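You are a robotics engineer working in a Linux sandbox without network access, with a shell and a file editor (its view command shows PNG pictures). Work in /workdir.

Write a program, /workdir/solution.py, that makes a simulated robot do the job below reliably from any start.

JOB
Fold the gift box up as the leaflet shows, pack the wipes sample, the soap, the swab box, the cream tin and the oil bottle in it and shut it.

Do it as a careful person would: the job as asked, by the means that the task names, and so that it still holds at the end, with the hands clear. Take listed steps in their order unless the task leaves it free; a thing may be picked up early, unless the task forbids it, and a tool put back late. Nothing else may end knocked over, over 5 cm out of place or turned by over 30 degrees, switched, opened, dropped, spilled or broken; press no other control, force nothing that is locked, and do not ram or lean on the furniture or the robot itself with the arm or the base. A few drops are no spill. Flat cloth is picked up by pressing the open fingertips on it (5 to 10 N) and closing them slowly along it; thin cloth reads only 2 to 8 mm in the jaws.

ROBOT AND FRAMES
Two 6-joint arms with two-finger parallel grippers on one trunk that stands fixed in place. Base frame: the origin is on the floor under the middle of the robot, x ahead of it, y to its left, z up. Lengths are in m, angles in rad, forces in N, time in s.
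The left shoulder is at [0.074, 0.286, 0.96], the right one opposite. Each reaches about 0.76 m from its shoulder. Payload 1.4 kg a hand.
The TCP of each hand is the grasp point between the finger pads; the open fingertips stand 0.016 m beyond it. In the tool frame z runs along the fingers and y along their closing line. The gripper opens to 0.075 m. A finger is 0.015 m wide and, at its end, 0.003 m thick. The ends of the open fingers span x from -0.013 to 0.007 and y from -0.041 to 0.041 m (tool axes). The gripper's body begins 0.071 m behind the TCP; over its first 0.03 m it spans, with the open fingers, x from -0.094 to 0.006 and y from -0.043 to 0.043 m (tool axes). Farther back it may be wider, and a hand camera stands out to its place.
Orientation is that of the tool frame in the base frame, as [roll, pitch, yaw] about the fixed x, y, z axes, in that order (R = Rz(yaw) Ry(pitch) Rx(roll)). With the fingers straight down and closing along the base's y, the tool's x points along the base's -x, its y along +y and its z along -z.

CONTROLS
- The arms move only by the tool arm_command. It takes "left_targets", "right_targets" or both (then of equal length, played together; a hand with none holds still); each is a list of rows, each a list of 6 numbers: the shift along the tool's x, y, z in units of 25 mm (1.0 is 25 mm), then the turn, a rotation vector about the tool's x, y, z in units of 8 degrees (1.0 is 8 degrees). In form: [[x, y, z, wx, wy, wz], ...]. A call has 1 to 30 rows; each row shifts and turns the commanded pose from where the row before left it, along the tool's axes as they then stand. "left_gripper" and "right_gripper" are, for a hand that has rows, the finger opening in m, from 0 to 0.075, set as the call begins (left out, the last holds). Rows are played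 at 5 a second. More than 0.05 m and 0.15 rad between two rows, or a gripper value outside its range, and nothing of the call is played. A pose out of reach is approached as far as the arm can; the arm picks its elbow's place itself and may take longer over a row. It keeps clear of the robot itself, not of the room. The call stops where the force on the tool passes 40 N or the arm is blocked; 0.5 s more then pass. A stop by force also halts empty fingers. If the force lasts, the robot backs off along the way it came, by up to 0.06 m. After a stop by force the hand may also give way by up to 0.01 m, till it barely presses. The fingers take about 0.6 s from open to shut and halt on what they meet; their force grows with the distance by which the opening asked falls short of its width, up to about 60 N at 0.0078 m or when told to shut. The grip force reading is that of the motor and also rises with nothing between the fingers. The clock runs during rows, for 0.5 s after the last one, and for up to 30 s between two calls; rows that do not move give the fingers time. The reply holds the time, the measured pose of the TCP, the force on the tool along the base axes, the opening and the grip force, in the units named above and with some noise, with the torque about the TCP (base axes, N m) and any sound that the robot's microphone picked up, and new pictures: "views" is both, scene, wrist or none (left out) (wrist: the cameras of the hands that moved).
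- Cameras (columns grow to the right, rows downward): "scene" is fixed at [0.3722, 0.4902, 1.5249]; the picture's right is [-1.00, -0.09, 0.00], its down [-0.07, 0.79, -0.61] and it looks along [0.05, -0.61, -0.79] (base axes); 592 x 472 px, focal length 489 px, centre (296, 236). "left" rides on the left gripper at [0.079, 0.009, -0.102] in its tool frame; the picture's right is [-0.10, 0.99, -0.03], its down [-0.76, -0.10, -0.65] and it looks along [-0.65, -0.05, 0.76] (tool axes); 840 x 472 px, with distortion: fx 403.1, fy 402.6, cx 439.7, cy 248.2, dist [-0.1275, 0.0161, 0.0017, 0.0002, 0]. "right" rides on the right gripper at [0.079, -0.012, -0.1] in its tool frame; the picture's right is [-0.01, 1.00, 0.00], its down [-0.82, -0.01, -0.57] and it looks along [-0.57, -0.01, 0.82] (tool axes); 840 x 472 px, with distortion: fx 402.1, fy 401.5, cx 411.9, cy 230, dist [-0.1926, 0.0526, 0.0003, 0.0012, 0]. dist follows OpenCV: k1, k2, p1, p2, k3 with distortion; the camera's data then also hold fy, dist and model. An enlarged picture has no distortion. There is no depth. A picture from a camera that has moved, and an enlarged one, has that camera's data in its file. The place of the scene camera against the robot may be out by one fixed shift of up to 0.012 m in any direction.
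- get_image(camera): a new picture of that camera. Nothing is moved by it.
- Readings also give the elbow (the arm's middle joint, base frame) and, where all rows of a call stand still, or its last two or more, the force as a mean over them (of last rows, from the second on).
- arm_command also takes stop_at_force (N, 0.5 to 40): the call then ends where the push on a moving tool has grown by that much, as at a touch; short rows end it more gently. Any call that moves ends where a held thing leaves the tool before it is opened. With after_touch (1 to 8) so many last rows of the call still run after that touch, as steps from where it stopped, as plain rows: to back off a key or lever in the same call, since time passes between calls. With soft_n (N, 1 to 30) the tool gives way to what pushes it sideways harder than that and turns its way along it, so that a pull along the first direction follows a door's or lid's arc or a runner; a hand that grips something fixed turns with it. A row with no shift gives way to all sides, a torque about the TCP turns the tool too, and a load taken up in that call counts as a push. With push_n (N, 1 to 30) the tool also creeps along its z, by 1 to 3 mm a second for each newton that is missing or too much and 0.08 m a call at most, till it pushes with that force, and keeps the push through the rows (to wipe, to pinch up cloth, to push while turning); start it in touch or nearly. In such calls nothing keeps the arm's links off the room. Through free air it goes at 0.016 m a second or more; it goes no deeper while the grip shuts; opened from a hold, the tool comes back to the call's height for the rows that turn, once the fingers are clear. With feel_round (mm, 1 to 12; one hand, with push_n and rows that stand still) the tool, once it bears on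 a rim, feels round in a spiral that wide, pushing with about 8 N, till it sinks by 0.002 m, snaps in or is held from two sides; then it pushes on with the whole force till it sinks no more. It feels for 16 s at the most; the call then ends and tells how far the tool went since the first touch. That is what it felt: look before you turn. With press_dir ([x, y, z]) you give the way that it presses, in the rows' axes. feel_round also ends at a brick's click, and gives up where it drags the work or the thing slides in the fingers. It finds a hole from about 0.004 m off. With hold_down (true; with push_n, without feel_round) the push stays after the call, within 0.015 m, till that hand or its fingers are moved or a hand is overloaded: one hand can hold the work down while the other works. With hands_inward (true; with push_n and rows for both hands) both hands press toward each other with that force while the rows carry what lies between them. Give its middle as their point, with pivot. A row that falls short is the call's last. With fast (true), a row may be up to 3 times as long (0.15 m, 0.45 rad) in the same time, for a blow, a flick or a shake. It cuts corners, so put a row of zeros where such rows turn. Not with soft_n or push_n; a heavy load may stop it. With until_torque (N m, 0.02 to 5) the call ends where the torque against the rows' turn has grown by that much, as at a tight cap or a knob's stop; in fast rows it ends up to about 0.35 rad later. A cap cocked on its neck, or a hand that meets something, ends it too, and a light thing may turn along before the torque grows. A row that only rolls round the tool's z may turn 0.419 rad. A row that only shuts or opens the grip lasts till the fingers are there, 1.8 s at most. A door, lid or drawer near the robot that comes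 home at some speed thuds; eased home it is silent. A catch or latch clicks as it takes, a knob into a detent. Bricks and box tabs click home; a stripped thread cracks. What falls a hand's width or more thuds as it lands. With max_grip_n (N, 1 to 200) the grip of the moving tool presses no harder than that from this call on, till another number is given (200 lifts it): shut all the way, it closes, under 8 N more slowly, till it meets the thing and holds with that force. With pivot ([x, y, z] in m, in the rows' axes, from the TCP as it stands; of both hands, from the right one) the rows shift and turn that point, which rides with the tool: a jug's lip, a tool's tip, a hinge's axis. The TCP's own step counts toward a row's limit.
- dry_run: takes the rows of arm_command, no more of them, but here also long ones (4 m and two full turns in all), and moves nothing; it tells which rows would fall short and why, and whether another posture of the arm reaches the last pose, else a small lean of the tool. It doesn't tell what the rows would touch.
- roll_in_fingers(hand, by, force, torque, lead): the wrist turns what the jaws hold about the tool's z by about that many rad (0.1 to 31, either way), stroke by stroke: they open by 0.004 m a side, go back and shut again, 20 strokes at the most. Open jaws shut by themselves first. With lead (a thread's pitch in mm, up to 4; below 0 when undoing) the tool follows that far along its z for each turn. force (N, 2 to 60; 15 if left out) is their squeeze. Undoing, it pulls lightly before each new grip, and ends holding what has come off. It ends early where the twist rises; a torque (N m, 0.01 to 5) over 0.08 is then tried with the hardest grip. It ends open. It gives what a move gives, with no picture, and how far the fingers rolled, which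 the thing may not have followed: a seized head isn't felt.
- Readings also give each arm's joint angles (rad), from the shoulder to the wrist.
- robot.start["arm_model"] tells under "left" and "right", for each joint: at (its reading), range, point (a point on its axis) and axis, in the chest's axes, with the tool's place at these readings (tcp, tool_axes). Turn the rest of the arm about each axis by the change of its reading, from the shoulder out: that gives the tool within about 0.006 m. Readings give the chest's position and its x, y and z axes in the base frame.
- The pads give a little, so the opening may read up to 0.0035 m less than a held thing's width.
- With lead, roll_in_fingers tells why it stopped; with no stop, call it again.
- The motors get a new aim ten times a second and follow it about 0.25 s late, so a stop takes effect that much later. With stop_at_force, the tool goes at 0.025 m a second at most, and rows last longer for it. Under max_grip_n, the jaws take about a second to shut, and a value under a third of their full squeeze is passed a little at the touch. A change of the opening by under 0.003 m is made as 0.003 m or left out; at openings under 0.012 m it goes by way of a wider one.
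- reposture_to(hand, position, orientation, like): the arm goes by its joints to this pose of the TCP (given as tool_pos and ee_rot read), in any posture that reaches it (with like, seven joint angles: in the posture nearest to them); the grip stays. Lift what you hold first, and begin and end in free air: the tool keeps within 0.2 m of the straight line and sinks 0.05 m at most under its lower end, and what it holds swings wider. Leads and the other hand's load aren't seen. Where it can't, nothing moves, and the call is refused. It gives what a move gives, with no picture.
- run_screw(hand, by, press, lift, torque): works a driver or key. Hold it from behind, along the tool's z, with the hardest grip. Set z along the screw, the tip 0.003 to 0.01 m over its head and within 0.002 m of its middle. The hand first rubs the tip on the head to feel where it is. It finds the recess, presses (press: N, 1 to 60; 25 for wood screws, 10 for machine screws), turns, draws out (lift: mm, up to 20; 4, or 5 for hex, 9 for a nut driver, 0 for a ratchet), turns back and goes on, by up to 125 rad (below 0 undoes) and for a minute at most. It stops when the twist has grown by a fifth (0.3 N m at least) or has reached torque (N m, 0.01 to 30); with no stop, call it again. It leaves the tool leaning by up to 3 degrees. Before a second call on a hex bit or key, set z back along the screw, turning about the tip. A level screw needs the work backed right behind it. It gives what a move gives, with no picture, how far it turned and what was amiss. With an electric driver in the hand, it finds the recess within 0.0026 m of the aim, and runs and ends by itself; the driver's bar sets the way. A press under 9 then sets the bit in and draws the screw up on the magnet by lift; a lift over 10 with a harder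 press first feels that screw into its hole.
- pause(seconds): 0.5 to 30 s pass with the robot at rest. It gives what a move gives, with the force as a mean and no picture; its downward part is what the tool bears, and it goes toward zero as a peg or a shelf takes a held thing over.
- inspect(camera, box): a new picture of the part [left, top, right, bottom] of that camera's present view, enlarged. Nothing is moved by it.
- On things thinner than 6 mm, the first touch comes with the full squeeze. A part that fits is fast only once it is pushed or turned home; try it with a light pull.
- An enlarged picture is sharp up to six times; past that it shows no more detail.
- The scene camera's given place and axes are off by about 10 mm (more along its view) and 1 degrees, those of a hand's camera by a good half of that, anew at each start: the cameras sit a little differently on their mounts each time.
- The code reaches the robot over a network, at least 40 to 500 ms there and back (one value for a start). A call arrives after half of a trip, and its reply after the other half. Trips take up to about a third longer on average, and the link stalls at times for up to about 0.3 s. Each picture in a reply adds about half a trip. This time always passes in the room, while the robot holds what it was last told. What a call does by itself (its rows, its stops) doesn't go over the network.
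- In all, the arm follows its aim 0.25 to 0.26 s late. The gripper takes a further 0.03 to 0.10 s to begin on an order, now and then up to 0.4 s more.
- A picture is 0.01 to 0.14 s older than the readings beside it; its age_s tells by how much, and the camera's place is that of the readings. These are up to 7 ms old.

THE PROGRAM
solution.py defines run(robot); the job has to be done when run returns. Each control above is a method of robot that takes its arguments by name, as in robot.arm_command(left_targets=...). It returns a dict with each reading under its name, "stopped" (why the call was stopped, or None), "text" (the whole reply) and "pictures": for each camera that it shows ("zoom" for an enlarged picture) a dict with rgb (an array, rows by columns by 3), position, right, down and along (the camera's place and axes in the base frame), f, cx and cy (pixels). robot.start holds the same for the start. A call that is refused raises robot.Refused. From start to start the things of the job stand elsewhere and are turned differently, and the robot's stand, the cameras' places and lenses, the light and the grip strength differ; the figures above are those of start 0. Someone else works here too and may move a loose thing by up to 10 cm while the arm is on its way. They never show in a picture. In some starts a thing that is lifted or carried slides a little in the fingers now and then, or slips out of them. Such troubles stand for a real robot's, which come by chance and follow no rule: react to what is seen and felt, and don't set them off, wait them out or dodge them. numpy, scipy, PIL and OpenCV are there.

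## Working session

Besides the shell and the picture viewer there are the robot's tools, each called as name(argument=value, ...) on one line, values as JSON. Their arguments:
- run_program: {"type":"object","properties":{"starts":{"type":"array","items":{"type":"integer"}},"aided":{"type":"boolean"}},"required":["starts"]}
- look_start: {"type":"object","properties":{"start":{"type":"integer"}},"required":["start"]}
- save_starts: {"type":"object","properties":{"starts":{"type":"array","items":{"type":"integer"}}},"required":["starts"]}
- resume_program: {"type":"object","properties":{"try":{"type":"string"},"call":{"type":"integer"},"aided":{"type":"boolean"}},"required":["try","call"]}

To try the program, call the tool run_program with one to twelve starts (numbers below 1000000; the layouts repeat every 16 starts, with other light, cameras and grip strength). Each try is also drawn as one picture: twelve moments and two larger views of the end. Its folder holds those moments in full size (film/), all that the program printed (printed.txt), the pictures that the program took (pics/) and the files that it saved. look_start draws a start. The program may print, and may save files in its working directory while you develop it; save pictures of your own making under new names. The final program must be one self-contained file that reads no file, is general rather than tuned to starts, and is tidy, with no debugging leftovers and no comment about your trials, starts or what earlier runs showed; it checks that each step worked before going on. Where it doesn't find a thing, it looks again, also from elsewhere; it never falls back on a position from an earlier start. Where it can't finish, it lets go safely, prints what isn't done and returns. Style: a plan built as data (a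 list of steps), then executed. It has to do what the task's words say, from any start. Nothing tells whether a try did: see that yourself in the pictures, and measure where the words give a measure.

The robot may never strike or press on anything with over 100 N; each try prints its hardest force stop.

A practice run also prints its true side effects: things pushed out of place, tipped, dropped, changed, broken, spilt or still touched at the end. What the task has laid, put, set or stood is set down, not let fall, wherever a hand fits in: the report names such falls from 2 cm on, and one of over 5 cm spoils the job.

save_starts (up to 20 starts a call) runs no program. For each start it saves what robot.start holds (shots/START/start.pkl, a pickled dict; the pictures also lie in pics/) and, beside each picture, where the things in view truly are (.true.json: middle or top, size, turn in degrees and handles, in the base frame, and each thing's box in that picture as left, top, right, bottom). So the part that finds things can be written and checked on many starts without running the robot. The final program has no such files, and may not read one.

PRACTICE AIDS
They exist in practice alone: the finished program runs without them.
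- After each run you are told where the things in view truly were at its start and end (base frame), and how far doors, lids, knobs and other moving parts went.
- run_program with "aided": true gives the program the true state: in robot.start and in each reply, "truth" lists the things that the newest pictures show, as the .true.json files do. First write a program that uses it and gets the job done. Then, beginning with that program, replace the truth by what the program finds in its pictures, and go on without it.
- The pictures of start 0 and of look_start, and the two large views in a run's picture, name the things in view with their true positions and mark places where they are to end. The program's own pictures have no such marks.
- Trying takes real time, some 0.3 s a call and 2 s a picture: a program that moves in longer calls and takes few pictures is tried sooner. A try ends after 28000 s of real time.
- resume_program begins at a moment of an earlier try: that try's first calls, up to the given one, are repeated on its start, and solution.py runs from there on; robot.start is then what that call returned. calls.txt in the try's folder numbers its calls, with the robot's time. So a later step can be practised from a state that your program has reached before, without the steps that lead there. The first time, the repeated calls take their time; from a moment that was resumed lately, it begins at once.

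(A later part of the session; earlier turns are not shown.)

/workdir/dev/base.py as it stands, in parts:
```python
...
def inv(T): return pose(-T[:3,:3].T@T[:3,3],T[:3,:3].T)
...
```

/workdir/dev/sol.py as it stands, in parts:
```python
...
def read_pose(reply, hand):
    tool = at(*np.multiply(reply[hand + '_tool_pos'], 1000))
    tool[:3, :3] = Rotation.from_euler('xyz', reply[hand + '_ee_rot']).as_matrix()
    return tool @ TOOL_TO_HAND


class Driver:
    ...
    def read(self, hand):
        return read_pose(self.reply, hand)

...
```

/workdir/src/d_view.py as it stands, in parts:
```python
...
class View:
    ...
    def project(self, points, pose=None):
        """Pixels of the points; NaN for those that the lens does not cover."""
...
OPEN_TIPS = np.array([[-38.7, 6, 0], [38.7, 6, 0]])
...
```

```bash
cd /workdir && cat src/d_view.py src/e_room.py src/g_job.py
```

```text
# ---------------------------------------------------------------- pictures

def sample(image, pixels, outside=np.nan):
    flat = np.nan_to_num(pixels, nan=-9).reshape(-1, pixels.shape[-2], 2).astype(np.float32)
    values = cv2.remap(image, flat, None, cv2.INTER_LINEAR, borderValue=(outside,) * 3)
    return values.reshape(pixels.shape[:-1] + image.shape[2:])


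class View:
    """A picture with its camera. `given` is the pose that came with it, `pose` the corrected one."""

    def __init__(self, picture, hand=None, read=None):
        self.hand, self.read, self.rgb = hand, read, np.asarray(picture['rgb'], np.uint8)
        self.given = at(*np.multiply(picture['position'], 1000))
        axes = np.array([picture['right'], picture['down'], picture['along']]).T
        self.given[:3, :3] = Rotation.from_matrix(axes).as_matrix()
        self.pose = self.given
        self.focal = np.array([picture['f'], picture.get('fy', picture['f'])])
        self.centre = np.array([picture['cx'], picture['cy']]) - .5
        self.distortion = np.array(picture.get('dist', np.zeros(5)), float)

    def project(self, points, pose=None):
        """Pixels of the points; NaN for those that the lens does not cover."""
        pose = self.pose if pose is None else pose
        local = (points - pose[:3, 3]) @ pose[:3, :3]
        depth = np.where(local[..., 2] > norm(local[..., :2]) / 1.7, local[..., 2], np.nan)
        x, y = local[..., 0] / depth, local[..., 1] / depth
        k1, k2, p1, p2, k3 = self.distortion
        r2 = x * x + y * y
        gain = 1 + r2 * (k1 + r2 * (k2 + r2 * k3))
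        bent = [x * gain + 2 * p1 * x * y + p2 * (r2 + 2 * x * x), y * gain + p1 * (r2 + 2 * y * y) + 2 * p2 * x * y]
        return np.stack(bent, -1) * self.focal + self.centre

    def log_colours(self, blur=.8):
        return np.log(cv2.GaussianBlur(self.rgb.astype(np.float32), (0, 0), blur) + 25)

    def pinkness(self):
        return self.log_colours() @ np.float32([1, -2, 1])

    def brightness(self):
        return self.log_colours().mean(2)


# The table is mapped in square cells.
CELL = 5
MAP_CORNER = np.array([-50, -650])
MAP_XY = MAP_CORNER + CELL * np.stack(np.meshgrid(np.arange(200), np.arange(290), indexing='ij'), -1)


def cells_of(points):
    cells = np.clip(np.rint((points[..., :2] - MAP_CORNER) / CELL).astype(int), 0, np.array(MAP_XY.shape[:2]) - 1)
    return cells[..., 0], cells[..., 1]


def from_above(view, image, height, outside=np.nan):
    """The image as it falls on the map's cells at that height."""
    return sample(image, view.project(np.dstack([MAP_XY, np.full(MAP_XY.shape[:2], height)])), outside)


def find_blank(view, height, yaws=range(-180, 180, 3)):
    """Rough x, y and yaw of the flat blank, and the share of it that shows."""
    pink, bright = (from_above(view, image, height) for image in (view.pinkness(), view.brightness()))
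    lit = bright > np.nanpercentile(bright, 80) - .55
    if lit.sum() < 500:
        return np.zeros(3), 0
    middle = (np.percentile(pink[lit], 15) + np.percentile(pink[lit], 97)) / 2
    votes = np.where(lit, np.clip((pink - middle) / .1, -1, 1), 0).astype(np.float32)
    best = np.zeros(3), 0
    for yaw in yaws:
        corners = BLANK @ rz(yaw)[:2, :2].T / CELL + 64
        stencil = cv2.fillPoly(np.zeros((129, 129), np.float32), [np.rint(corners[:, ::-1]).astype(np.int32)], 1)
        rim = cv2.dilate(stencil, np.ones((9, 9), np.uint8)) - stencil
        match = cv2.filter2D(votes, -1, (stencil - rim) / (stencil + rim).sum(), borderType=cv2.BORDER_CONSTANT)
        if match.max() > best[1]:
            best = np.r_[MAP_XY.reshape(-1, 2)[match.argmax()], yaw].astype(float), match.max()
    return best


def camera_on_blank(view, guess):
    """The camera's pose in the frame of the flat blank and its covariance, or None if it is unclear."""
    points, normals = along_edges(BLANK, 5, 2)
    points[:, 2] = 2 * HALF_BOARD
    pink, bright, pose = view.pinkness(), view.brightness(), guess
    for reach in (40, 30, 20, 12, 8, 5, 4):
        pixels = view.project(points, pose)
        way = view.project(points + np.cross([0, 0, 1], normals), pose) - pixels
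        out = np.c_[-way[:, 1], way[:, 0]] / norm(way)[:, None]
        steps = np.arange(-reach - 3, reach + 3.1, .25)
        values = sample(pink, pixels[:, None] + out[:, None] * steps[:, None])
        drop = np.nan_to_num(sum(values[:, 12 - k:len(steps) - 12 - k] - values[:, 12 + k:len(steps) - 12 + k]
                                 for k in (3, 6, 9)) / 3)
        edge = pixels + out * steps[12 + drop.argmax(1), None]
        good = (drop.max(1) > .1) & (sample(bright, edge + out * 12) > sample(bright, edge - out * 4) - .55)
        if good.sum() < 50:
            return None

        def misfit(change):
            found = np.nan_to_num(view.project(points[good], pose @ from_vector(change)) - edge[good])
            return np.r_[(found * out[good]).sum(1), change * .03]

        fit = least_squares(misfit, np.zeros(6), loss='cauchy', f_scale=reach / 6, max_nfev=15)
        pose = pose @ from_vector(fit.x)
    if np.median(np.abs(fit.fun)) > .7:
        return None
    return pose, inv(fit.jac.T @ fit.jac) * 1.5 ** 2


OPEN_TIPS = np.array([[-38.7, 6, 0], [38.7, 6, 0]])


def find_fingertips(views):
    """The pixels of the two open fingertips in these pictures of one hand camera; NaN where unclear."""
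    tips = np.full((2, 2), np.nan)
    for i, (u, v) in enumerate(views[0].project(OPEN_TIPS, inv(views[0].read) @ views[0].given).astype(int)):
        patches = [view.rgb[v - 40:v + 60, u - 60:u + 60].mean(2) for view in views]
        patch = cv2.GaussianBlur(np.median([patch / patch.mean() for patch in patches], 0), (0, 0), .7)
        level, _ = cv2.threshold(np.uint8(patch / patch.max() * 255), 0, 1, cv2.THRESH_OTSU)
        _, labels = cv2.connectedComponents(np.uint8(patch / patch.max() * 255 <= level))
        if labels[-1].any():
            rows, columns = np.nonzero(labels == np.bincount(labels[-1][labels[-1] > 0]).argmax())
            top = rows < rows.min() + 4
            if rows.min() > 2 and 12 < top.sum() < 50:
                tips[i] = u - 60 + columns[top].mean(), v - 40 + rows.min() - .5
    return tips


def calibrate(arms, sightings, place, height):
    """Fits the arms' errors, the blank's place and the table's height to (view, pose, covariance)s."""
    play = np.diag([.8, .8, .8, .15, .15, .15]) ** 2
    stacks, tips = {}, {}
    for hand in HANDS:
        own = [(view.read, view.given, inv(pose), inv(np.linalg.cholesky(covariance + play)))
               for view, pose, covariance in sightings if view.hand == hand]
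        if own:
            stacks[hand] = [np.array(column) for column in zip(*own)]
            views = [view for view, _, _ in sightings if view.hand == hand]
            tips[hand] = views[0], find_fingertips(views)

    def misfit(values):
        blank = at(*(place[:2] + values[36:38]), height + values[39]) @ rz(place[2] + values[38])
        parts = [values[36:] / 30]
        for hand, errors in zip(HANDS, values[:36].reshape(2, 18)):
            arms[hand].errors = errors * Arm.ERROR_SPREAD
            parts.append(errors)
            if hand in stacks:
                read, given, seen, weight = stacks[hand]
                off = to_vector(seen @ inv(blank) @ arms[hand].true_camera(read, given))
                parts.append((weight @ off[..., None]).ravel())
                view, pixels = tips[hand]
                camera = inv(view.read) @ view.given @ from_vector(arms[hand].errors[12:])
                parts.append(np.nan_to_num(view.project(OPEN_TIPS, camera) - pixels).ravel())
        return np.concatenate(parts)

    values = least_squares(misfit, np.zeros(40), loss='soft_l1', f_scale=2, max_nfev=25).x
    misfit(values)
    return place + values[36:39], height + values[39]
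# ---------------------------------------------------------------- the room

FINGER_HEIGHTS, FINGER_THICKNESS = [0, 12, 25, 42, 68], [2.5, 3.7, 5, 10, 22]
TALLEST = 320


def finger_width(height):
    return 12 + .91 * height


def hand_points(opening):
    """Points on the hull of the hand."""
    fingers = [(side * min(43, opening / 2 + thickness), 6 - share * finger_width(z), z)
               for z, thickness in zip(FINGER_HEIGHTS, FINGER_THICKNESS) for side in (-1, 1) for share in (0, .5, 1)]
    return np.array([*fingers, *product((-43, 0, 43), (-94, -44, 6), (87, 125)),
                     *product((-30, 30), (-74, -14), (165, 215)), *product((-18, 18), (65, 100), (108, 140))])


def grown(image, margin):
    size = 2 * round(margin / CELL) + 1
    return cv2.dilate(image.astype(np.float32), cv2.getStructuringElement(cv2.MORPH_ELLIPSE, (size, size)))


def stamp(image, points, value):
    corners = np.rint((points[:, :2] - MAP_CORNER)[:, ::-1] / CELL).astype(np.int32)
    return cv2.fillPoly(image, [corners], float(value))


def empty_map():
    return np.zeros(MAP_XY.shape[:2], np.float32)


class Relief:
    """The heights of what stands on the table."""

    def __init__(self, table, heights):
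        self.tops = {margin: table + grown(heights, margin) for margin in (5, 10, 25, 50)}

    def headroom(self, points, margin):
        return points[..., 2] - self.tops[margin][cells_of(points)]

    def arm_room(self, hand_poses, balls, opening, margin):
        """How far the hand and the forearm stay above all that is within the margin of them."""
        hand = self.headroom(carry(hand_poses, hand_points(opening)), margin).min(-1)
        return np.minimum(hand, self.headroom(balls[..., OF_FOREARM, :], 50).min(-1) - 45)


def in_sight(view, hand_poses, points):
    """Which of the points the hand camera of this view would show, clear of the open fingers."""
    local = carry(inv(hand_poses), points)
    camera = inv(view.read) @ view.given
    return sample(unmasked(view), view.project(local, camera), 0) > .5


def unmasked(view, opening=75):
    """An image that is 0 where a hand camera sees its own fingers."""
    mask = np.ones(view.rgb.shape[:2], np.float32)
    for side in (-1, 1):
        finger = np.array([(side * (opening / 2 + x), y, z) for z, thickness in ((-5, 3), (42, 10), (68, 22), (85, 24))
                           for x in (-5, thickness + 5) for y in (10, 2 - finger_width(z))])
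        pixels = view.project(finger, inv(view.read) @ view.given)
        cv2.fillConvexPoly(mask, cv2.convexHull(pixels[~np.isnan(pixels[:, 0])].astype(np.int32)), 0)
    return mask


def behind_trunk(camera, points):
    """Which of the points the robot's trunk hides from a camera at this place."""
    hidden = np.zeros(points.shape[:-1], bool)
    for height in (825, 890):
        cross = points + (camera - points) * ((height - points[..., 2:]) / (camera[2] - points[..., 2:]))
        hidden |= (cross[..., 0] < 180) & (np.abs(cross[..., 1]) < 390) & (camera[2] > height)
    return hidden


def shadowed(camera, points, balls):
    """Which of the points an arm hides from a camera at this place."""
    rays = (points - camera) / norm(points - camera)[:, None]
    along = (balls - camera) @ rays.T
    aside = np.sqrt(np.maximum(norm(balls - camera)[..., None] ** 2 - along ** 2, 0))
    return ((aside < BALL_RADII[:, None] + 15) & (along > 0) & (along < norm(points - camera))).any(-2)


def shrunk(mask, margin):
    return grown(~mask, margin) == 0


def bare_table(view, table, known):
    """Per cell: 1 where the view shows the colour of the known table cells, 0 where not, NaN where it is blind."""
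    colours = view.log_colours(1.5)
    if view.hand:
        colours[unmasked(view) == 0] = np.nan
    colours = from_above(view, colours, table)
    colours[behind_trunk(view.pose[:3, 3], np.dstack([MAP_XY, empty_map() + table]))] = np.nan
    seen = ~np.isnan(colours[..., 0])
    if (seen & known).sum() < 150:
        return empty_map() + np.nan
    colours -= np.median(colours[seen & known], 0)
    light = colours.mean(2)
    alike = (norm(colours - light[..., None]) < .05) & (light > -.45) & (light < .22)
    return np.where(seen, alike, np.nan).astype(np.float32)


def map_room(views, table, blank):
    """Where the table is, and how tall things stand on it, as far as the views prove."""
    rim = (grown(blank, 45) - grown(blank, 15)) > 0
    votes = np.array([bare_table(view, table, rim) for view in views])
    looks = (~np.isnan(votes)).sum(0)
    bare = grown(shrunk(np.nansum(votes, 0) > .4 * looks, 5), 5) > 0
    covered = grown(blank, 10) > 0
    _, labels = cv2.connectedComponents(np.uint8(grown(shrunk(bare & (looks > 1) | covered, 15), 15)))
    near = (labels == np.median(labels[blank > 0])) & bare
    top = stamp(empty_map(), cv2.convexHull(np.float32(MAP_XY[near]))[:, 0], 1) > 0
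    things = grown(shrunk(shrunk(top, 10) & ~bare & ~covered & (looks > 0), 5), 5) > 0
    heights = np.where(things, TALLEST, 0).astype(np.float32)
    for height in (200, 140, 100, 60, 35):
        seen_through = empty_map()
        for view, vote in zip(views, votes):
            eye = view.pose[:3, 3] - [0, 0, table]
            if eye[2] > height + 30:
                ground = eye[:2] + (MAP_XY - eye[:2]) * eye[2] / (eye[2] - height)
                seen_through += (bare & (vote == 1))[cells_of(ground)]
        heights[things & (seen_through > 0)] = height
    count, labels, stats, _ = cv2.connectedComponentsWithStats(np.uint8(things))
    for label in range(1, count):
        if stats[label, cv2.CC_STAT_AREA] * CELL ** 2 > 12000 and MAP_XY[labels == label, 0].mean() > 480:
            large = np.maximum.accumulate(labels == label, 0)
            heights[large] = TALLEST
    heights[(looks == 0) & (MAP_XY[..., 0] > 260) & ~covered] = 170
    return top, heights
# ---------------------------------------------------------------- the worker

PARKED = {'left': np.array([60., 5, 5, 80, 0, 0]), 'right': np.array([-60., 5, 5, 80, 0, 0])}


class Worker:
    """Knows where things are, and moves the arms among them."""

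    def __init__(self, robot):
        self.driver = Driver(robot)
        self.arms = {hand: Arm(hand) for hand in HANDS}
        self.chance = np.random.default_rng(0)
        self.lenses = {hand: View(robot.start['pictures'][hand], hand, self.driver.read(hand)) for hand in HANDS}
        self.scene_fix = np.eye(4)
        self.scene_place = View(robot.start['pictures']['scene']).given[:3, 3]
        self.table = 740.
        self.place = None
        self.angles = dict(FLAT)
        self.fixed = empty_map()
        self.support = empty_map()

    @property
    def box(self):
        return at(*self.place[:2], self.table) @ rz(self.place[2])

    def relief(self):
        return Relief(self.table, self.fixed)

    def picture(self, camera):
        reply = self.driver.robot.get_image(camera=camera)
        if camera == 'scene':
            return self.corrected(View(reply['pictures'][camera]))
        read = read_pose(reply, camera) if camera + '_tool_pos' in reply else self.driver.read(camera)
        return self.corrected(View(reply['pictures'][camera], camera, read))

    def corrected(self, view):
        view.pose = self.arms[view.hand].true_camera(view.read, view.given) if view.hand else self.scene_fix @ view.given
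        return view

    def room_for(self, hand, joints, other_joints, relief):
        """The least gap between the arm and the room, the trunk or the other arm."""
        arm, balls = self.arms[hand], arm_balls(hand, joints)
        poses = arm.mount() @ hand_pose(hand, joints + arm.errors[:6])
        return np.min([relief.arm_room(poses, balls, 75, 25), trunk_room(balls),
                       arms_apart(balls, arm_balls(OTHER[hand], other_joints)) - 10], 0)

    def route(self, hand, goal):
        """Joint angles along a free way to the goal."""
        start, other, relief = self.driver.joints(hand), self.driver.joints(OTHER[hand]), self.relief()
        wanted = min(30, self.room_for(hand, np.array([start, goal]), other, relief).min() - 1)
        shares = np.linspace(0, 1, 13)[1:, None]
        for count, spread in ((1, 0), (60, 12), (200, 30)):
            vias = (start + goal) / 2 + self.chance.normal(0, spread, (count, 1, 6))
            vias = vias[(joint_room(vias[:, 0]) > 2) | (count == 1)]
            ways = np.concatenate([start + (vias - start) * shares, vias + (goal - vias) * shares], 1)
            lack = np.maximum(wanted - self.room_for(hand, ways, other, relief).min(1), 0)
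            if lack.min() == 0:
                break
        return ways[np.argmin(100 * lack + norm(np.diff(ways, axis=1)).sum(1))]

    def rows_along(self, hand, way):
        """Rows that follow the joint angles in strides as long as allowed."""
        way = np.r_[[self.driver.joints(hand)], way]
        fine = np.array([np.interp(np.linspace(0, 1, 241), np.linspace(0, 1, len(way)), joint) for joint in way.T]).T
        poses = hand_pose(hand, fine)
        steps = to_vector(inv(poses[:-1]) @ poses[1:])
        effort = np.r_[0, np.maximum(norm(steps[:, :3]) / 36, norm(steps[:, 3:]) / 7).cumsum()]
        marks = np.linspace(0, effort[-1], int(effort[-1]) + 2)[1:-1]
        return self.driver.rows_through(hand, [*poses[np.searchsorted(effort, marks)], poses[-1]], 46, 8.5)

    def travel(self, hand, goal, opening=75, settle=0):
        rows = self.rows_along(hand, self.route(hand, goal))
        self.driver.play({hand: rows + rows[-1:] * settle}, {hand: opening}, max_grip_n=200)

    def take_watch(self, hand, points, by_camera=True):
        """Moves a hand to where its camera sees the points, if asked, and where it hides few from the scene camera."""
        outward = 1 if hand == 'left' else -1
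        joints = self.chance.uniform([-80, -35, -35, 35, -45, -110], [80, 45, 45, 84, 45, 110], (2500, 6))
        joints = np.r_[joints, [PARKED[hand], self.driver.joints(hand)]]
        poses = hand_pose(hand, joints)
        aside = outward * (poses[:, 1, 3] - points[:, 1].mean())
        keep = (poses[:, 2, 3] > self.table + 150) & (aside > (-60 if by_camera else 150))
        keep[keep] = self.room_for(hand, joints[keep], self.driver.joints(OTHER[hand]), self.relief()) > 30
        keep[-2] = True
        joints, poses, aside = joints[keep], poses[keep], aside[keep]
        cost = shadowed(self.scene_place, points, arm_balls(hand, joints)).mean(1)
        cost += np.abs(joints - self.driver.joints(hand)).max(1) / 500 - np.minimum(aside, 250) / 2000
        if by_camera:
            cost += norm(poses[:, :3, 3] - points.mean(0)) / 700 - 1.5 * in_sight(self.lenses[hand], poses, points).mean(1)
        if cost.argmin() < len(cost) - 1 or not keep[-1] or self.driver.opening(hand) < 72:
            self.travel(hand, joints[cost.argmin()], settle=2)

    def spot_blank(self):
        """Finds the blank roughly, by the scene camera or else by looking round with the hands."""
        self.fixed = np.where(MAP_XY[..., 0] < 480, 150, TALLEST).astype(np.float32)
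        area = np.array(list(product(range(200, 600, 90), range(-100, 500, 90), [self.table])))
        for hand in HANDS:
            self.take_watch(hand, area, by_camera=False)
        finds = [find_blank(self.picture('scene'), self.table)]
        for hand, y in (('left', 300), ('left', 100), ('right', 0)):
            if max(share for _, share in finds) > .6:
                break
            self.take_watch(hand, area[np.abs(area[:, 1] - y) < 200])
            finds.append(find_blank(self.picture(hand), self.table))
        self.place, share = max(finds, key=lambda find: find[1])
        if share < .3:
            raise Mishap('the flat box is not to be seen')

    def blank_cells(self):
        return stamp(empty_map(), carry(self.box, np.pad(BLANK, ((0, 0), (0, 1)))), 1)

    def sight_blank(self, hand, count, heights, share):
        """Takes pictures of the blank from postures that differ as much as they can."""
        self.travel(OTHER[hand], PARKED[OTHER[hand]])
        low, high = [-350, -300, heights[0], -180, 0, -180], [350, 400, heights[1], 180, 50, 180]
        x, y, z, way, lean, roll = self.chance.uniform(low, high, (40000, 6)).T
        poses = self.box @ at(x, y, z) @ rz(way) @ ry(lean) @ rz(roll)
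        poses = poses[joint_room(self.arms[hand].joints(poses)) > 4]
        poses = poses[self.room_for(hand, self.arms[hand].joints(poses), PARKED[OTHER[hand]], self.relief()) > 30]
        shown = in_sight(self.lenses[hand], poses, carry(self.box, along_edges(BLANK, 30, 4)[0])).mean(1)
        merit = np.minimum(shown, share) - norm(poses[:, :2, 3] - self.place[:2]) / 3000
        joints = self.arms[hand].joints(poses[np.argsort(-merit)[:max(20, len(poses) // 8)]])
        taken = [joints_for(hand, view.read) for view, _, _ in self.sightings if view.hand == hand]
        chosen = []
        for _ in range(min(count, len(joints))):
            apart = norm((joints[:, None] - np.array(taken + chosen or [joints.mean(0)])) * [1, 1, 1, 1.5, 2, .7]).min(1)
            chosen.append(joints[apart.argmax() if taken or chosen else apart.argmin()])
        while chosen:
            self.travel(hand, chosen.pop(np.abs(np.array(chosen) - self.driver.joints(hand)).max(1).argmin()), settle=2)
            self.note_blank(self.picture(hand))

    def note_blank(self, view):
        self.views.append(view)
        found = camera_on_blank(view, inv(self.box) @ view.pose)
        if found:
            self.sightings.append((view, *found))
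            self.place, self.table = calibrate(self.arms, self.sightings, self.place, self.table)

    def map_room(self):
        self.support, self.fixed = map_room([self.corrected(view) for view in self.views], self.table, self.blank_cells())

    def survey(self):
        self.spot_blank()
        self.fixed[self.blank_cells() > 0] = 0
        self.sightings, self.views = [], []
        for hand in HANDS:
            self.sight_blank(hand, 5, (120, 300), .65)
            outward = 1 if hand == 'left' else -1
            for y in (250, 380):
                area = np.array(list(product(range(-150, 250, 70), outward * np.arange(y - 120, y + 121, 60), [0])))
                self.take_watch(hand, area + carry(self.box, [[0, 50, 0]]))
                self.views.append(self.picture(hand))
        self.map_room()
        for hand in reversed(HANDS):
            self.sight_blank(hand, 5, (45, 130), .45)
        self.map_room()
```

```bash
cd /workdir && cat dev/ops.py dev/work.py dev/harness.py dev/mock.py dev/build dev/o solution.py; cat /tmp/t.py
```

```text
from work import *
def hinge(b,name,along,ang=None):
    """frame on the crease: x out along the parent's plane, z the parent's inner normal (mm)"""
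    par,p,a,_=PANELS[name]; a=np.r_[a,0.]
    F=frames(ang or {})[par].copy(); F[:3,3]*=1000
    return pose([0,0,1.5])@F@pose(np.r_[p,0]+np.abs(a)*along,np.c_[np.cross([0,0,1],a),-a,[0,0,1]])
def goH(b,h,H,p,R,F=(0,0,0),M=(0,0,0),**k): return b.go(h,app(H,p),H[:3,:3]@R,H[:3,:3]@F,H[:3,:3]@M,**k)
def pathH(b,h,H,keys,g=None,tag='',rate=5.7,speed=.02,**k):
    T=[b.aim(h,app(H,q['p']),H[:3,:3]@q['R'],H[:3,:3]@q.get('F',(0,0,0)),H[:3,:3]@q.get('M',(0,0,0)),off=q.get('off',TIP)) for q in keys]
    P=[];A=b.cmd[h]
    for G in T:
        n=int(np.ceil(max(1e-3,np.linalg.norm(G[:3,3]-A[:3,3])/speed,np.linalg.norm(logR(A[:3,:3].T@G[:3,:3]))/np.radians(rate)))); P+=[blend(A,G,(i+1)/n) for i in range(n)]; A=G
    r=b.play({h:P},None if g is None else {h:g},**k); b.say(h,tag,keys[-1].get('off',TIP)); return r
def pinch(b,h,name,L,a,top,flip=0,H_=14,N=16,along=0):
    b.locate(); H=hinge(b,name,along); a0=max(b.ang(name),20 if top>60 else 0); Z=rz(180*flip); sg=1-2*flip
    op=min(75,a+L*cs(a0)[0]+8); off=lambda o:np.array([0,sg*(o/2+1),16])/1000; A=[-a,0,1.5]
    goH(b,h,H,[-a,0,55],ry(3)@D@Z,g=op/1000,off=off(op),max_grip_n=200)
    pathH(b,h,H,[dict(p=[-a,0,z],R=ry(4.5)@D@Z,F=(0,0,-f),off=off(op)) for z,f in((15,0),(8,0),(4,0),(1.5,2),(1.5,6),(1.5,11),(1.5,N))],tag='down')
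    e=L*cs(a0)[1]+1.5; keys=[]
    for al in np.linspace(a0,top,14):
        x,z=a+L*cs(al)[0],L*cs(al)[1]-1.5; d=np.hypot(x,z); o=np.sqrt(d*d-e*e); lean=np.degrees(np.arctan2(z,x)-np.arctan2(e,o))
        keys.append(dict(p=A,R=ry(-lean)@D@Z,F=(0,0,-N),M=(0,-.15*min(1,(al-a0)/20),0),off=off(o)))
    keys[0]['R']=ry(4.5)@D@Z
    pathH(b,h,H,keys[:1]*6,g=0,max_grip_n=H_,tag='bite')
    for i in (1,5,9): pathH(b,h,H,keys[i:i+4+(i==9)],tag='roll',rate=1.1 if a0<5 else 3)
    o=b.r[h+'_opening']*1000
    pathH(b,h,H,[dict(keys[-1],M=(0,0,0),F=(0,0,-f),off=off(o)) for f in (10,5,2)],tag='ease')
    pathH(b,h,H,[dict(keys[-1],M=(0,0,0),F=(0,0,0),p=[-a,0,z],off=off(o)) for z in (5,10,15,20)]+[dict(p=[-a,0,55],R=D@Z,off=off(o))],g=.075,tag='off')
def twist(b,h,name,r,a0,a1,along=0,flip=0,tilt=0,M=.18,N=3,op=50,G=30,ang=None,pre=45,wait=0):
    b.locate(); H=hinge(b,name,along,ang); Z=ry(tilt)@rz(180*flip); dn=H[:3,:3].T@[0,0,-1]
    key=lambda a,m=0,n=0,back=0:dict(p=ry(-a)@[r,0,0],R=ry(90-a)@D@Z,M=(0,-m,0),F=dn*n,off=TIP+[0,0,back/1000])
    k=key(a0,back=pre); b.goj(h,app(H,k['p']),H[:3,:3]@k['R'],g=op/1000,off=k['off'],max_grip_n=200)
    pathH(b,h,H,[key(a0,back=10),key(a0)],tag='in')
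    pathH(b,h,H,[key(a0)]*6,g=0,max_grip_n=G,tag='grip')
    pathH(b,h,H,[key(a0,0,N)]+[key(a,M*min(1,(a-a0)/20),N) for a in np.linspace(a0,a1,16)],tag='twist')
    if wait: b.call('pause',seconds=wait); b.say(h,'held')
    pathH(b,h,H,[key(a1-d,M*(1-d/24),N*(1-d/24)) for d in (6,12,18,24)],tag='back')
    pathH(b,h,H,[key(a1-24)]*3+[key(a1-24,back=pre)],g=.02,tag='off')

def need(b,ok):
    if not ok and not hasattr(type(b.robot),'mock'): raise SystemExit
def nip(b,h,name,L=45,a=5,flip=0,N=14,along=0,top=27,G=10):
    b.locate(); H=hinge(b,name,along); Z=rz(180*flip); sg=1-2*flip
    op=min(75,a+L+6); off=lambda o:np.array([0,sg*(o/2+1),16])/1000; A=[-a,0,1.5]
    goH(b,h,H,[-a,0,30],ry(3)@D@Z,g=op/1000,off=off(op),max_grip_n=200)
    pathH(b,h,H,[dict(p=[-a,0,z],R=ry(5)@D@Z,F=(-f*.15,0,-f),off=off(op)) for z,f in((15,0),(8,0),(4,0),(1.5,2),(1.5,6),(1.5,11),(1.5,N))],tag='down')
    k=lambda l,o:dict(p=A,R=ry(-l)@D@Z,F=(-N*.2,0,-N),M=(0,-.15*np.clip(l/15,0,1),0),off=off(o))
    pathH(b,h,H,[k(-5.5,a+L-3)]*6,g=0,max_grip_n=G,tag='bite')
    o=max(b.r[h+'_opening']*1000,40)
    for l in np.r_[8,14,19,top]:
        pathH(b,h,H,[k(l,o)],tag='roll',rate=.7 if l<20 else 1.5)
        if b.r[h+'_grip_force']<3: break
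    K=k(l,o); ok=l==top and b.r[h+'_grip_force']>3
    pathH(b,h,H,[dict(K,M=(0,0,0),F=(0,0,-f)) for f in (N,12,7,3,0)]+[dict(K,M=(0,0,0),F=(0,0,0),p=np.add(K['p'],[0,0,z])) for z in (5,10,30)],g=op/1000,tag='off')
    return ok
def earnip(b,h,name,flip=0,N=11,top=32,G=7):
    b.locate(); s=-1 if name[-1]=='L' else 1; L,a=(57.6,10) if name[0]=='f' else (51.6,16)
    H=hinge(b,name,s*143); Z=rz(180*flip); sg=1-2*flip
    op=min(75,a+L+6); off=lambda o:np.array([0,sg*(o/2+1),16])/1000; A=[-a,0,1.5]
    b.goj(h,app(H,[-a,0,35]),H[:3,:3]@ry(3)@D@Z,g=op/1000,off=off(op),max_grip_n=200)
    pathH(b,h,H,[dict(p=[-a,0,z],R=ry(3.8)@D@Z,F=(-f*.15,0,-f),off=off(op)) for z,f in((15,0),(8,0),(4,0),(1.5,2),(1.5,6),(1.5,N))],tag='down')
    k=lambda l,o:dict(p=A,R=ry(-l)@D@Z,F=(-N*.2,0,-N),M=(0,-.06*np.clip(l/15,0,1),0),off=off(o))
    pathH(b,h,H,[k(-3.8,a+L-3)]*6,g=0,max_grip_n=G,tag='bite')
    for l in np.r_[8,16,24,top]:
        o=max(b.r[h+'_opening']*1000,40)
        pathH(b,h,H,[k(l,o)],tag='roll',rate=1.2)
        if b.r[h+'_opening']<.045: break
    K=k(l,o); ok=b.r[h+'_opening']>.045
    pathH(b,h,H,[dict(K,M=(0,0,0),F=(0,0,-f)) for f in (N,7,3,0)]+[dict(K,M=(0,0,0),F=(0,0,0),p=np.add(K['p'],[0,0,z])) for z in (5,10,40)],g=.075,max_grip_n=200,tag='off')
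    return ok
def lean_tool(az,l,flip):
    return rz(az)@ry(l)@D@rz(180*flip)
def earlift(b,h,name,flip=0,psi=27,l=55,a1=115,depth=13):
    b.locate(); s=-1 if name[-1]=='L' else 1; e=-1 if name[0]=='f' else 1; side='side'+name[-1]
    H=hinge(b,side,0); sg=1-2*flip; az=psi*e*s; R=lean_tool(az,l,flip); d=rz(az)@[1,0,0]; op=24
    edge=np.array([38.5,e*s*(107 if e<0 else 101),-1.5]); low=np.array([0,-sg*(op/2+2),16])/1000
    key=lambda t,z:dict(p=edge+d*t+[0,0,z],R=R,off=low)
    b.goj(h,app(H,key(25,50)['p']),H[:3,:3]@R,g=op/1000,off=low)
    pathH(b,h,H,[key(20,20),key(15,4),key(10,1.5),key(10,1.5)],tag='low')
    pathH(b,h,H,[key(-depth,1.5)],speed=.005,tag='under')
    n=R[:,1]*np.sign(R[2,1]); a0=np.degrees(np.arctan2(-n[0],n[2])); t=edge-d*depth; ear=np.arcsin(abs(n[1])); t[2]=(abs(t[1])-60.7)*np.tan(ear)
    k=lambda a,m=0,f=0:dict(p=ry(-a)@t,R=ry(a0-a)@R,M=(0,-m,0),F=(0,0,-f))
    pathH(b,h,H,[k(a0,.1)],g=0,speed=.004,max_grip_n=40,tag='close'); pathH(b,h,H,[k(a0,.15)]*3,tag='closed')
    for A in (np.linspace(a0,70,8),np.linspace(75,a1,9)): pathH(b,h,H,[k(a,.2,1.) for a in A],tag='twist')
    pathH(b,h,H,[k(a1-x,.2*(1-x/24),1-x/24) for x in (6,12,18,24)],tag='back')
    pathH(b,h,H,[k(a1-24)]*3+[dict(k(a1-24),off=TIP+[0,0,.045])],g=.02,tag='off')
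def earedge(b,h,name,flip=0,top=58,G=20):
    b.locate(); e=-1 if name[0]=='f' else 1; side='side'+name[-1]
    H=hinge(b,side,e*(60.7+(32 if e<0 else 27))); Z=rz(180*flip)
    k=lambda a,z=1.5,f=0,m=0:dict(p=ry(-a)@[23.3,0,z],R=ry(-a)@D@Z,F=(0,0,-f),M=(0,-m,0))
    b.goj(h,app(H,[23.3,0,45]),H[:3,:3]@D@Z,g=.058,max_grip_n=200)
    pathH(b,h,H,[k(0,15),k(0,6),k(0,1.5,1),k(0,1.5,2)],tag='down')
    pathH(b,h,H,[k(0,1.5,.5)]*6,g=0,max_grip_n=G,tag='grip')
    for A in (np.linspace(0,25,6),np.linspace(30,top,6)): pathH(b,h,H,[k(a,1.5,3,.22*min(1,a/20)) for a in A],tag='lean',rate=3)
    pathH(b,h,H,[k(top-d,1.5,3*(1-d/24),.22*(1-d/24)) for d in (6,12,18,24)],tag='back')
    pathH(b,h,H,[k(top-24,3)]*3+[k(top-24,45)],g=.05,max_grip_n=200,tag='off')
def clamp(b,h,name,a1,flip=0,along=0,L=45,G=40,M=.22,N=3,wait=0,back=24):
    """straddle a half-raised wall, shut, lean it in"""
    b.locate(); H=hinge(b,name,along); Z=rz(180*flip); a0=b.ang(name) or 35; l0=min(30,90-a0); r=12
    g=90-l0-a0; w=(L-r)*cs(g)[1]; op=min(75,w+22); c=ry(-a0)@[r,0,0]+ry(l0)@[w/2,0,0]
    k=lambda a,m=0,n=0,up=0:dict(p=ry(-a)@[r+up,0,0],R=ry(90-a)@D@Z,M=(0,-m,0),F=(0,0,-n))
    b.goj(h,app(H,c+ry(l0)@[0,0,50]),H[:3,:3]@ry(l0)@D@Z,g=op/1000,max_grip_n=200)
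    pathH(b,h,H,[dict(p=c+ry(l0)@[0,0,z],R=ry(l0)@D@Z) for z in (10,0)],tag='in')
    pathH(b,h,H,[k(90-l0,M*min(1,g/20),N)],g=0,max_grip_n=G,speed=.003,tag='shut'); pathH(b,h,H,[k(90-l0,M*min(1,g/20),N)]*3,tag='shut')
    pathH(b,h,H,[k(a,M*min(1,(a-a0)/20),N) for a in np.linspace(90-l0,a1,12)],tag='twist')
    if wait: b.call('pause',seconds=wait); b.say(h,'held')
    pathH(b,h,H,[k(a1-d*back,M*(1-d),N*(1-d)) for d in (.25,.5,.75,1)],tag='back')
    pathH(b,h,H,[k(a1-back)]*3+[k(a1-back,up=50)],g=.025,tag='off')
def hold(b,h,p,R,N=15):
    b.locate(); I=np.eye(4); b.goj(h,[*p,70],R,g=0,max_grip_n=200)
    pathH(b,h,I,[dict(p=[*p,z],R=R,F=(0,0,-f)) for z,f in((20,0),(10,0),(5,0),(3,3),(3,8),(3,N))],tag='hold')
def push(b,h,name,angles,r=37,along=0,flip=0,lean=10,M=.2,ang=None,start=True):
    H=hinge(b,name,along,ang); R=ry(lean)@D@rz(180*flip)
    k=lambda a,m:dict(p=ry(-a)@[r,0,-1.5]+[2.5,0,0],R=R,F=ry(-a)@[0,0,m/r*1000])
    if start: b.goj(h,app(H,[45,0,70]),H[:3,:3]@R,g=0,max_grip_n=200); pathH(b,h,H,[dict(p=[45,0,28],R=R)],tag='start')
    pathH(b,h,H,[k(a,M) for a in angles],tag='push')
_h=np.arange(0,70,1.); _t=np.interp(_h,[0,25,42,68],[2.5,5,10,22])
FINGER=np.concatenate([np.c_[6-(12+.91*_h)*u,s*_t,-_h] for s in(-1,1) for u in np.linspace(0,1,7)])
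def mm(F): F=F.copy(); F[:3,3]=F[:3,3]*1000+[0,0,1.5]; return F
def touch(name,ang,xy,R):
    """tip place at which the shut fingers touch the panel's outer face; xy on the flat blank"""
    F=mm(frames(ang)[name]); P=FINGER@(F[:3,:3].T@R).T+[*xy,0]
    O=np.array(PANELS[name][3],np.float32); ins=np.array([cv2.pointPolygonTest(O,(float(p[0]),float(p[1])),False)>=0 for p in P])
    return app(F,[*xy,-1.5-P[ins,2].max()]),F[:3,2]
def earpush(b,h,name,R,angles,side=81,r=36,M=.07,start=True):
    b.locate(); s=-1 if name[-1]=='L' else 1; e=-1 if name[0]=='f' else 1; I=np.eye(4); keys=[]
    for a in angles:
        p,n=touch(name,{'side'+name[-1]:side+M*80*cs(a)[0],name:a},(s*145,e*(60.7+r)),R); keys.append(dict(p=p,R=R,F=n*M/r*1000))
    if start: b.goj(h,keys[0]['p']+[0,0,50],R,g=0,max_grip_n=200)
    pathH(b,h,I,keys,tag='ear')
from box import *
KQ=np.array([70,70,65,12,10.5,10.])
D=rz(90)@DOWN      # box frame, camera toward box front, tool y toward box left
TIP=np.array([0,0,0.016])
def cs(a): return np.cos(np.radians(a)),np.sin(np.radians(a))
CAL0={'left':np.array([0,5,9,-53,19,2,-3,4,-1,0,-3,6,-8,-2,3,2,-4,0])/1000,'right':np.array([10,4,8,15,56,-10,-2,3,-1,-11,2,-21,9,5,0,-2,-7,10])/1000}
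class Work(Bot):
    def __init__(s,robot,resume=None):
        start=robot.start; cmd=None
        if resume:
            L=load(resume[0]); 
            while 'arm_model' not in L[0]['r'] or L[0]['kw'].get('resume'):
                a,n=L[0]['kw']['resume']; L=load(a)[:n+1]+L[1:]
            start=L[0]['r']; cmd=L[resume[1]]['cmd']
        s.resume=resume
        if resume and hasattr(type(robot),'mock'):
            robot.cmd=dict(cmd); robot.r=dict([e['r'] for e in L[:resume[1]+1] if 'left_tool_pos' in e['r']][-1]); robot.start=robot.r; robot.q={h:np.array(robot.r[h+'_joint angles'])[[0,1,3,4,5,6]] for h in HANDS}
        Bot.__init__(s,robot,cmd)
        if resume:
            s.r=[e['r'] for e in L[:resume[1]+1] if 'left_tool_pos' in e['r']][-1]
            for e in L[:resume[1]+1]:
                for t in e['r'].get('truth') or []: s.truth[t['name']]=t
        s.kin={h:Kin(start,h) for h in HANDS}; s.scene=Cam(start['pictures']['scene'])
        s.cal=CAL0; s.G={h:pose(s.kin[h].pt[0])@pose(s.cal[h][12:15],rv(s.cal[h][15:18]))@pose(-s.kin[h].pt[0]) for h in HANDS}
        s.out=open('out.txt','w'); s.n=resume[1] if resume else 0; s.locate()
    def note(s,r,name,kw):
        if name=='start': kw=dict(resume=s.resume)
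        else: s.n+=1
        Bot.note(s,r,name,kw)
    def P(s,*a): print(*a,file=s.out,flush=True)
    def locate(s):
        b=s.truth['gift box']; s.B=pose([*b['centre'][:2],b['centre'][2]-0.0015],rz(b['yaw']))
    def q(s,h): return np.array(s.r[h+'_joint angles'])[s.kin[h].idx]
    def aim(s,h,p,R,F=(0,0,0),M=(0,0,0),off=TIP):
        T=s.B@pose(np.array(p)/1000,R)@pose(-np.array(off)); K=s.kin[h]
        T=inv(s.G[h])@T; rng=K.rng; K.rng=rng+s.cal[h][:6,None]
        q,e=K.ik(T,s.q(h))
        if e>2e-3: q,e=K.ik(T,[.5,.5,1.2,1,1.57,0])
        K.rng=rng
        if e>2e-3: raise RuntimeError(f'unreachable {h} {p} {e} {q}')
        _,J=K.jac(q); F=s.B[:3,:3]@F; M=s.B[:3,:3]@M+np.cross(T[:3,:3]@off,F)
        qc=q-s.cal[h][:6]+J.T@np.r_[F,M]/KQ
        if (qc<K.rng[:,0]).any() or (qc>K.rng[:,1]).any(): raise RuntimeError(f'limit {h} {p} {qc}')
        return K.fk(qc)
    def go(s,h,p,R,F=(0,0,0),M=(0,0,0),off=TIP,g=None,say=False,**kw):
        r=s.move(**{h:s.aim(h,p,R,F,M,off)},grip=None if g is None else {h:g},**kw)
        if short(r): s.P(short(r))
        if any('out of reach' in k for k in r): raise RuntimeError(short(r))
        if say: s.say(h,np.round(p).astype(int),off)
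        return r
    def true(s,h): return inv(s.B)@s.G[h]@s.kin[h].fk(s.q(h)+s.cal[h][:6])
    def at(s,h,off=TIP): return app(s.true(h),off)*1000
    def goj(s,h,p,R,g=None,off=TIP,**kw): return s.movej(h,s.kin[h].ik(s.aim(h,p,R,off=off),[.5,.5,1.2,1,1.57,0])[0],grip=g,**kw)
    def say(s,h,tag='',off=TIP):
        F=-s.B[:3,:3].T@s.r.get(h+'_mean force',s.r[h+'_ft_force'])
        extra=[l for l in s.r['text'].split('\n') if not l.startswith(('left_','right_','clock','chest','left joints','right joints'))]
        z=-s.true(h)[:3,2]
        s.P(s.n,tag,np.round(s.at(h,off),1),'lean',np.round(np.degrees(np.arctan2(z[:2],z[2]))).astype(int),'F',np.round(F).astype(int),f"o{s.r[h+'_opening']*1000:.1f} g{s.r[h+'_grip_force']:.0f}",tr(s.r).replace('tilt 0 ',''),*extra)
    def ang(s,n): return s.truth['gift box '+TRUE[n]]['now']
    def zoom(s,p,w=90):
        u=s.scene.proj(app(s.B,np.array(p)/1000)); return s.call('inspect',camera='scene',box=[int(u[0]-w),int(u[1]-w*.8),int(u[0]+w),int(u[1]+w*.8)])
    def movej(s,h,q1,grip=None,hold=0,**kw):
        K=s.kin[h]; q0,_=K.ik(s.cmd[h],s.q(h)); n=1
        while True:
            P=[K.fk(q0+(q1-q0)*(i+1)/n) for i in range(n)]
            if all(np.linalg.norm((inv(a)@b)[:3,3])<.045 and np.linalg.norm(logR((inv(a)@b)[:3,:3]))<.14 for a,b in zip([s.cmd[h]]+P,P)): break
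            n+=1
        return s.play({h:P+P[-1:]*hold},None if grip is None else {h:grip},**kw)
    def park(s,h): return s.movej(h,np.array([-1.1,0.1,1.7,1.3,1.57,0]))
import sys,pickle,glob,time,os
sys.path.insert(0,'/workdir/dev')
import sol
from sol import *
np.set_printoptions(precision=1,suppress=True,linewidth=170)
TRUE={n:'gift box '+{'flap':'lid flap','left wing':'left lid wing','right wing':'right lid wing'}.get(n,n) for n in FLAT}
SH={n:''.join(w[0] for w in n.split()) if ' ' in n else n for n in FLAT}
def P(*a):
    with open('out.txt','a') as f: print(*a,file=f)
def load(run):
    out=[]
    with open(glob.glob(f'/workdir/runs/{run}*/log.pkl')[0],'rb') as f:
        while True:
            try: out.append(pickle.load(f))
            except EOFError: return out
def tr(d):
    s=' '.join(f"{SH[k]}={d[v]['now']:.0f}" for k,v in TRUE.items() if v in d and abs(d[v]['now'])>1.5); b=d.get('gift box')
    return (f"box {np.round(np.array(b['centre'])*1000).astype(int)} {b['yaw']:.0f} "+(f"tilt {b['tilt']} " if b['tilt'] else '') if b else '')+s
class Tap:
    def __init__(s,robot,n=0):
        s.r=robot; s.start=robot.start; s.Refused=robot.Refused; s.n=n; s.truth={}; s.note('start',{},robot.start)
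    def note(s,name,kw,r):
        for t in r.get('truth') or []: s.truth[t['name']]=t
        with open('log.pkl','ab') as f: pickle.dump(dict(n=s.n,name=name,kw=kw,r=dict(r)),f)
    def __getattr__(s,name):
        if name.startswith('__'): raise AttributeError(name)
        def f(**kw):
            r=getattr(s.r,name)(**kw); s.n+=1; s.note(name,kw,r); return r
        return f
def save(w,tag=''):
    t=w.driver.robot; w.driver.robot=None; w.driver.reply=dict(w.driver.reply)
    pickle.dump((w.__dict__,t.truth),open(f'ck{t.n}.pkl','wb')); w.driver.robot=t; P('ck',t.n,tag,'t',w.driver.reply['clock'])
def ck(run,n=None,cls=None):
    f=sorted(glob.glob(f'/workdir/runs/{run}*/ck{n or "*"}.pkl'),key=os.path.getmtime)[0]
    w=object.__new__(cls or Worker); w.__dict__,w.truth0=pickle.load(open(f,'rb')); return w
def restore(robot,run,n,cls=None):
    w=ck(run,n,cls); w.driver.robot=Tap(robot,n); w.driver.robot.truth={**w.truth0,**w.driver.robot.truth}; return w
"""kinematic stand-in for the robot: python mock.py [start]"""
import sys,os,runpy,json,glob
sys.path.insert(0,'/workdir/dev')
from base import *
def truth(n):
    tt={}
    for f in glob.glob(f'/workdir/shots/{n}/**/*.true.json',recursive=True):
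        j=json.load(open(f)); j=j if isinstance(j,list) else j.get('things',j)
        for t in j: tt[t['name']]=t
    return tt
class Mock:
    mock=True
    class Refused(Exception): pass
    def __init__(s,n):
        s.start=pickle.load(open(f'/workdir/shots/{n}/start.pkl','rb')); s.start['truth']=list(truth(n).values()); s.r=dict(s.start)
        s.K={h:Kin(s.start,h) for h in HANDS}; s.cmd={h:read_pose(s.r,h) for h in HANDS}; s.q={h:s.K[h].at for h in HANDS}; s.t=0; s.n=0
    def arm_command(s,**k):
        r=dict(s.r,text='',stopped=None,pictures={})
        for h in HANDS:
            rows=k.get(h+'_targets')
            if rows is None: continue
            assert 1<=len(rows)<=30
            for w in rows:
                w=np.array(w); assert np.linalg.norm(w[:3])<=2 and np.radians(np.linalg.norm(w[3:])*8)<=.15,w
                s.cmd[h]=s.cmd[h]@pose(w[:3]*.025,rv(np.radians(w[3:]*8))); s.q[h],e=s.K[h].ik(s.cmd[h],s.q[h]); assert e<3e-3,(h,e,s.q[h])
            n=len(rows); r[h+'_tool_pos']=list(s.cmd[h][:3,3]); r[h+'_ee_rot']=list(Rot.from_matrix(s.cmd[h][:3,:3]).as_euler('xyz')); r[h+'_joint angles']=list(np.insert(s.q[h],2,0))
            if h+'_gripper' in k: r[h+'_opening']=k[h+'_gripper']
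        s.t+=n*.2+.8; s.n+=1; r['clock']=s.t; s.r=r; return r
    def dry_run(s,**k): return dict(text='every row is in reach')
    def inspect(s,**k): return dict(text='')
    get_image=inspect
    def pause(s,**k): return s.r
if __name__=='__main__':
    os.makedirs('/tmp/mock',exist_ok=True); os.chdir('/tmp/mock'); os.system('rm -f log.pkl')
    m=Mock(int(sys.argv[1]) if len(sys.argv)>1 else 0); runpy.run_path('/workdir/solution.py')['run'](m); print('ok',m.n,'calls',round(m.t),'s')
#!/bin/bash
cd /workdir; python - <<'P'
import glob
open('dev/sol.py','w').write('\n\n'.join(open(f).read() for f in sorted(glob.glob('src/*.py'))))
P
#!/bin/bash
cd /workdir/runs; for d in $(ls -d * | tail -${1:-1}); do echo "== $d"; sed -E 's/ +/ /g; s/\[ /[/g; s/ \]/]/g' $d/out.txt | grep -E "${2:-.}"; done
import sys; sys.path.insert(0,'/workdir/dev')
from harness import *
def run(robot):
    t0=time.time(); w=Worker(Tap(robot)); w.survey(); save(w)
    P(w.place,round(w.table,1),tr(w.driver.robot.truth),len(w.sightings),'real',round(t0)%10000,round(time.time()-t0),round(time.process_time()))
    for h in HANDS: P(w.arms[h].errors)
import sys; sys.path.insert(0,'/workdir/dev')
from harness import *
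import mock
os.chdir('/tmp/mock')
m=mock.Mock(5); m.get_image=lambda camera:dict(pictures=m.start['pictures'])
t=time.time(); w=Worker(m); w.survey(); print(m.n,m.t,time.time()-t)
```

View /workdir/start0/pics/000_scene.png

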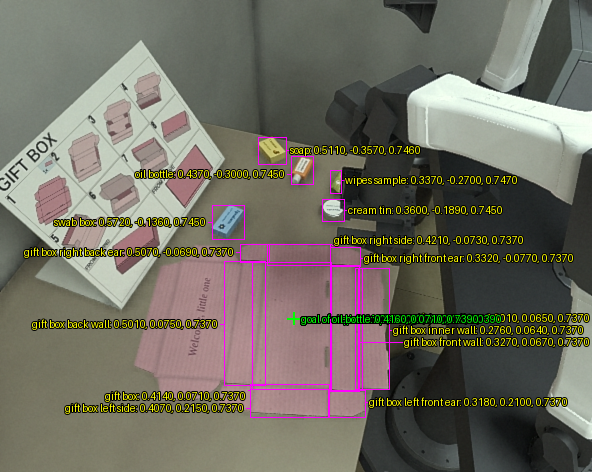

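```bash
cd /workdir && python - <<'P'
import re
s=open('src/d_view.py').read()
s=s.replace("""    for i, (u, v) in enumerate(views[0].project(OPEN_TIPS, inv(views[0].read) @ views[0].given).astype(int)):
        patches = [view.rgb[v - 40:v + 60, u - 60:u + 60].mean(2) for view in views]
""","""    for i, (u, v) in enumerate(np.rint(np.nan_to_num(views[0].project(OPEN_TIPS, inv(views[0].read) @ views[0].given)))):
        patches = [cv2.getRectSubPix(view.rgb, (120, 100), (u - .5, v + 9.5)).mean(2) for view in views]
""")
open('src/d_view.py','w').write(s)
P
dev/build && mkdir -p /tmp/mock && python /tmp/t.py
```

```text
Traceback (most recent call last):
  File "/tmp/t.py", line 6, in <module>
    t=time.time(); w=Worker(m); w.survey(); print(m.n,m.t,time.time()-t)
                                ~~~~~~~~^^
  File "/workdir/dev/sol.py", line 802, in survey
    self.map_room()
    ~~~~~~~~~~~~~^^
  File "/workdir/dev/sol.py", line 789, in map_room
    self.support, self.fixed = map_room([self.corrected(view) for view in self.views], self.table, self.blank_cells())
                               ~~~~~~~~^^^^^^^^^^^^^^^^^^^^^^^^^^^^^^^^^^^^^^^^^^^^^^^^^^^^^^^^^^^^^^^^^^^^^^^^^^^^^^^
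  File "/workdir/dev/sol.py", line 624, in map_room
    votes = np.array([bare_table(view, table, rim) for view in views])
                      ~~~~~~~~~~^^^^^^^^^^^^^^^^^^
  File "/workdir/dev/sol.py", line 609, in bare_table
    colours[unmasked(view) == 0] = np.nan
            ~~~~~~~~^^^^^^
  File "/workdir/dev/sol.py", line 580, in unmasked
    cv2.fillConvexPoly(mask, cv2.convexHull(pixels[~np.isnan(pixels[:, 0])].astype(np.int32)), 0)
    ~~~~~~~~~~~~~~~~~~^^^^^^^^^^^^^^^^^^^^^^^^^^^^^^^^^^^^^^^^^^^^^^^^^^^^^^^^^^^^^^^^^^^^^^^^^^^
cv2.error: OpenCV(4.12.0) /io/opencv/modules/imgproc/src/drawing.cpp:2404: error: (-215:Assertion failed) points.checkVector(2, CV_32S) >= 0 in function 'fillConvexPoly'
```

```bash
cd /workdir && python - <<'P'
s=open('dev/mock.py').read()
s=s.replace("    get_image=inspect\n","""    def get_image(s,camera):
        p=dict(s.start['pictures'][camera])
        if camera!='scene':
            D=s.cmd[camera]@inv(read_pose(s.start,camera))
            p['position']=D[:3,:3]@p['position']+D[:3,3]
            for k in ('right','down','along'): p[k]=D[:3,:3]@p[k]
        return dict(s.r,pictures={camera:p})
""")
open('dev/mock.py','w').write(s)
P
sed -i 's/; m.get_image=.*//' /tmp/t.py; python /tmp/t.py
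```

```text
32 117.20000000000005 4.603400707244873
```

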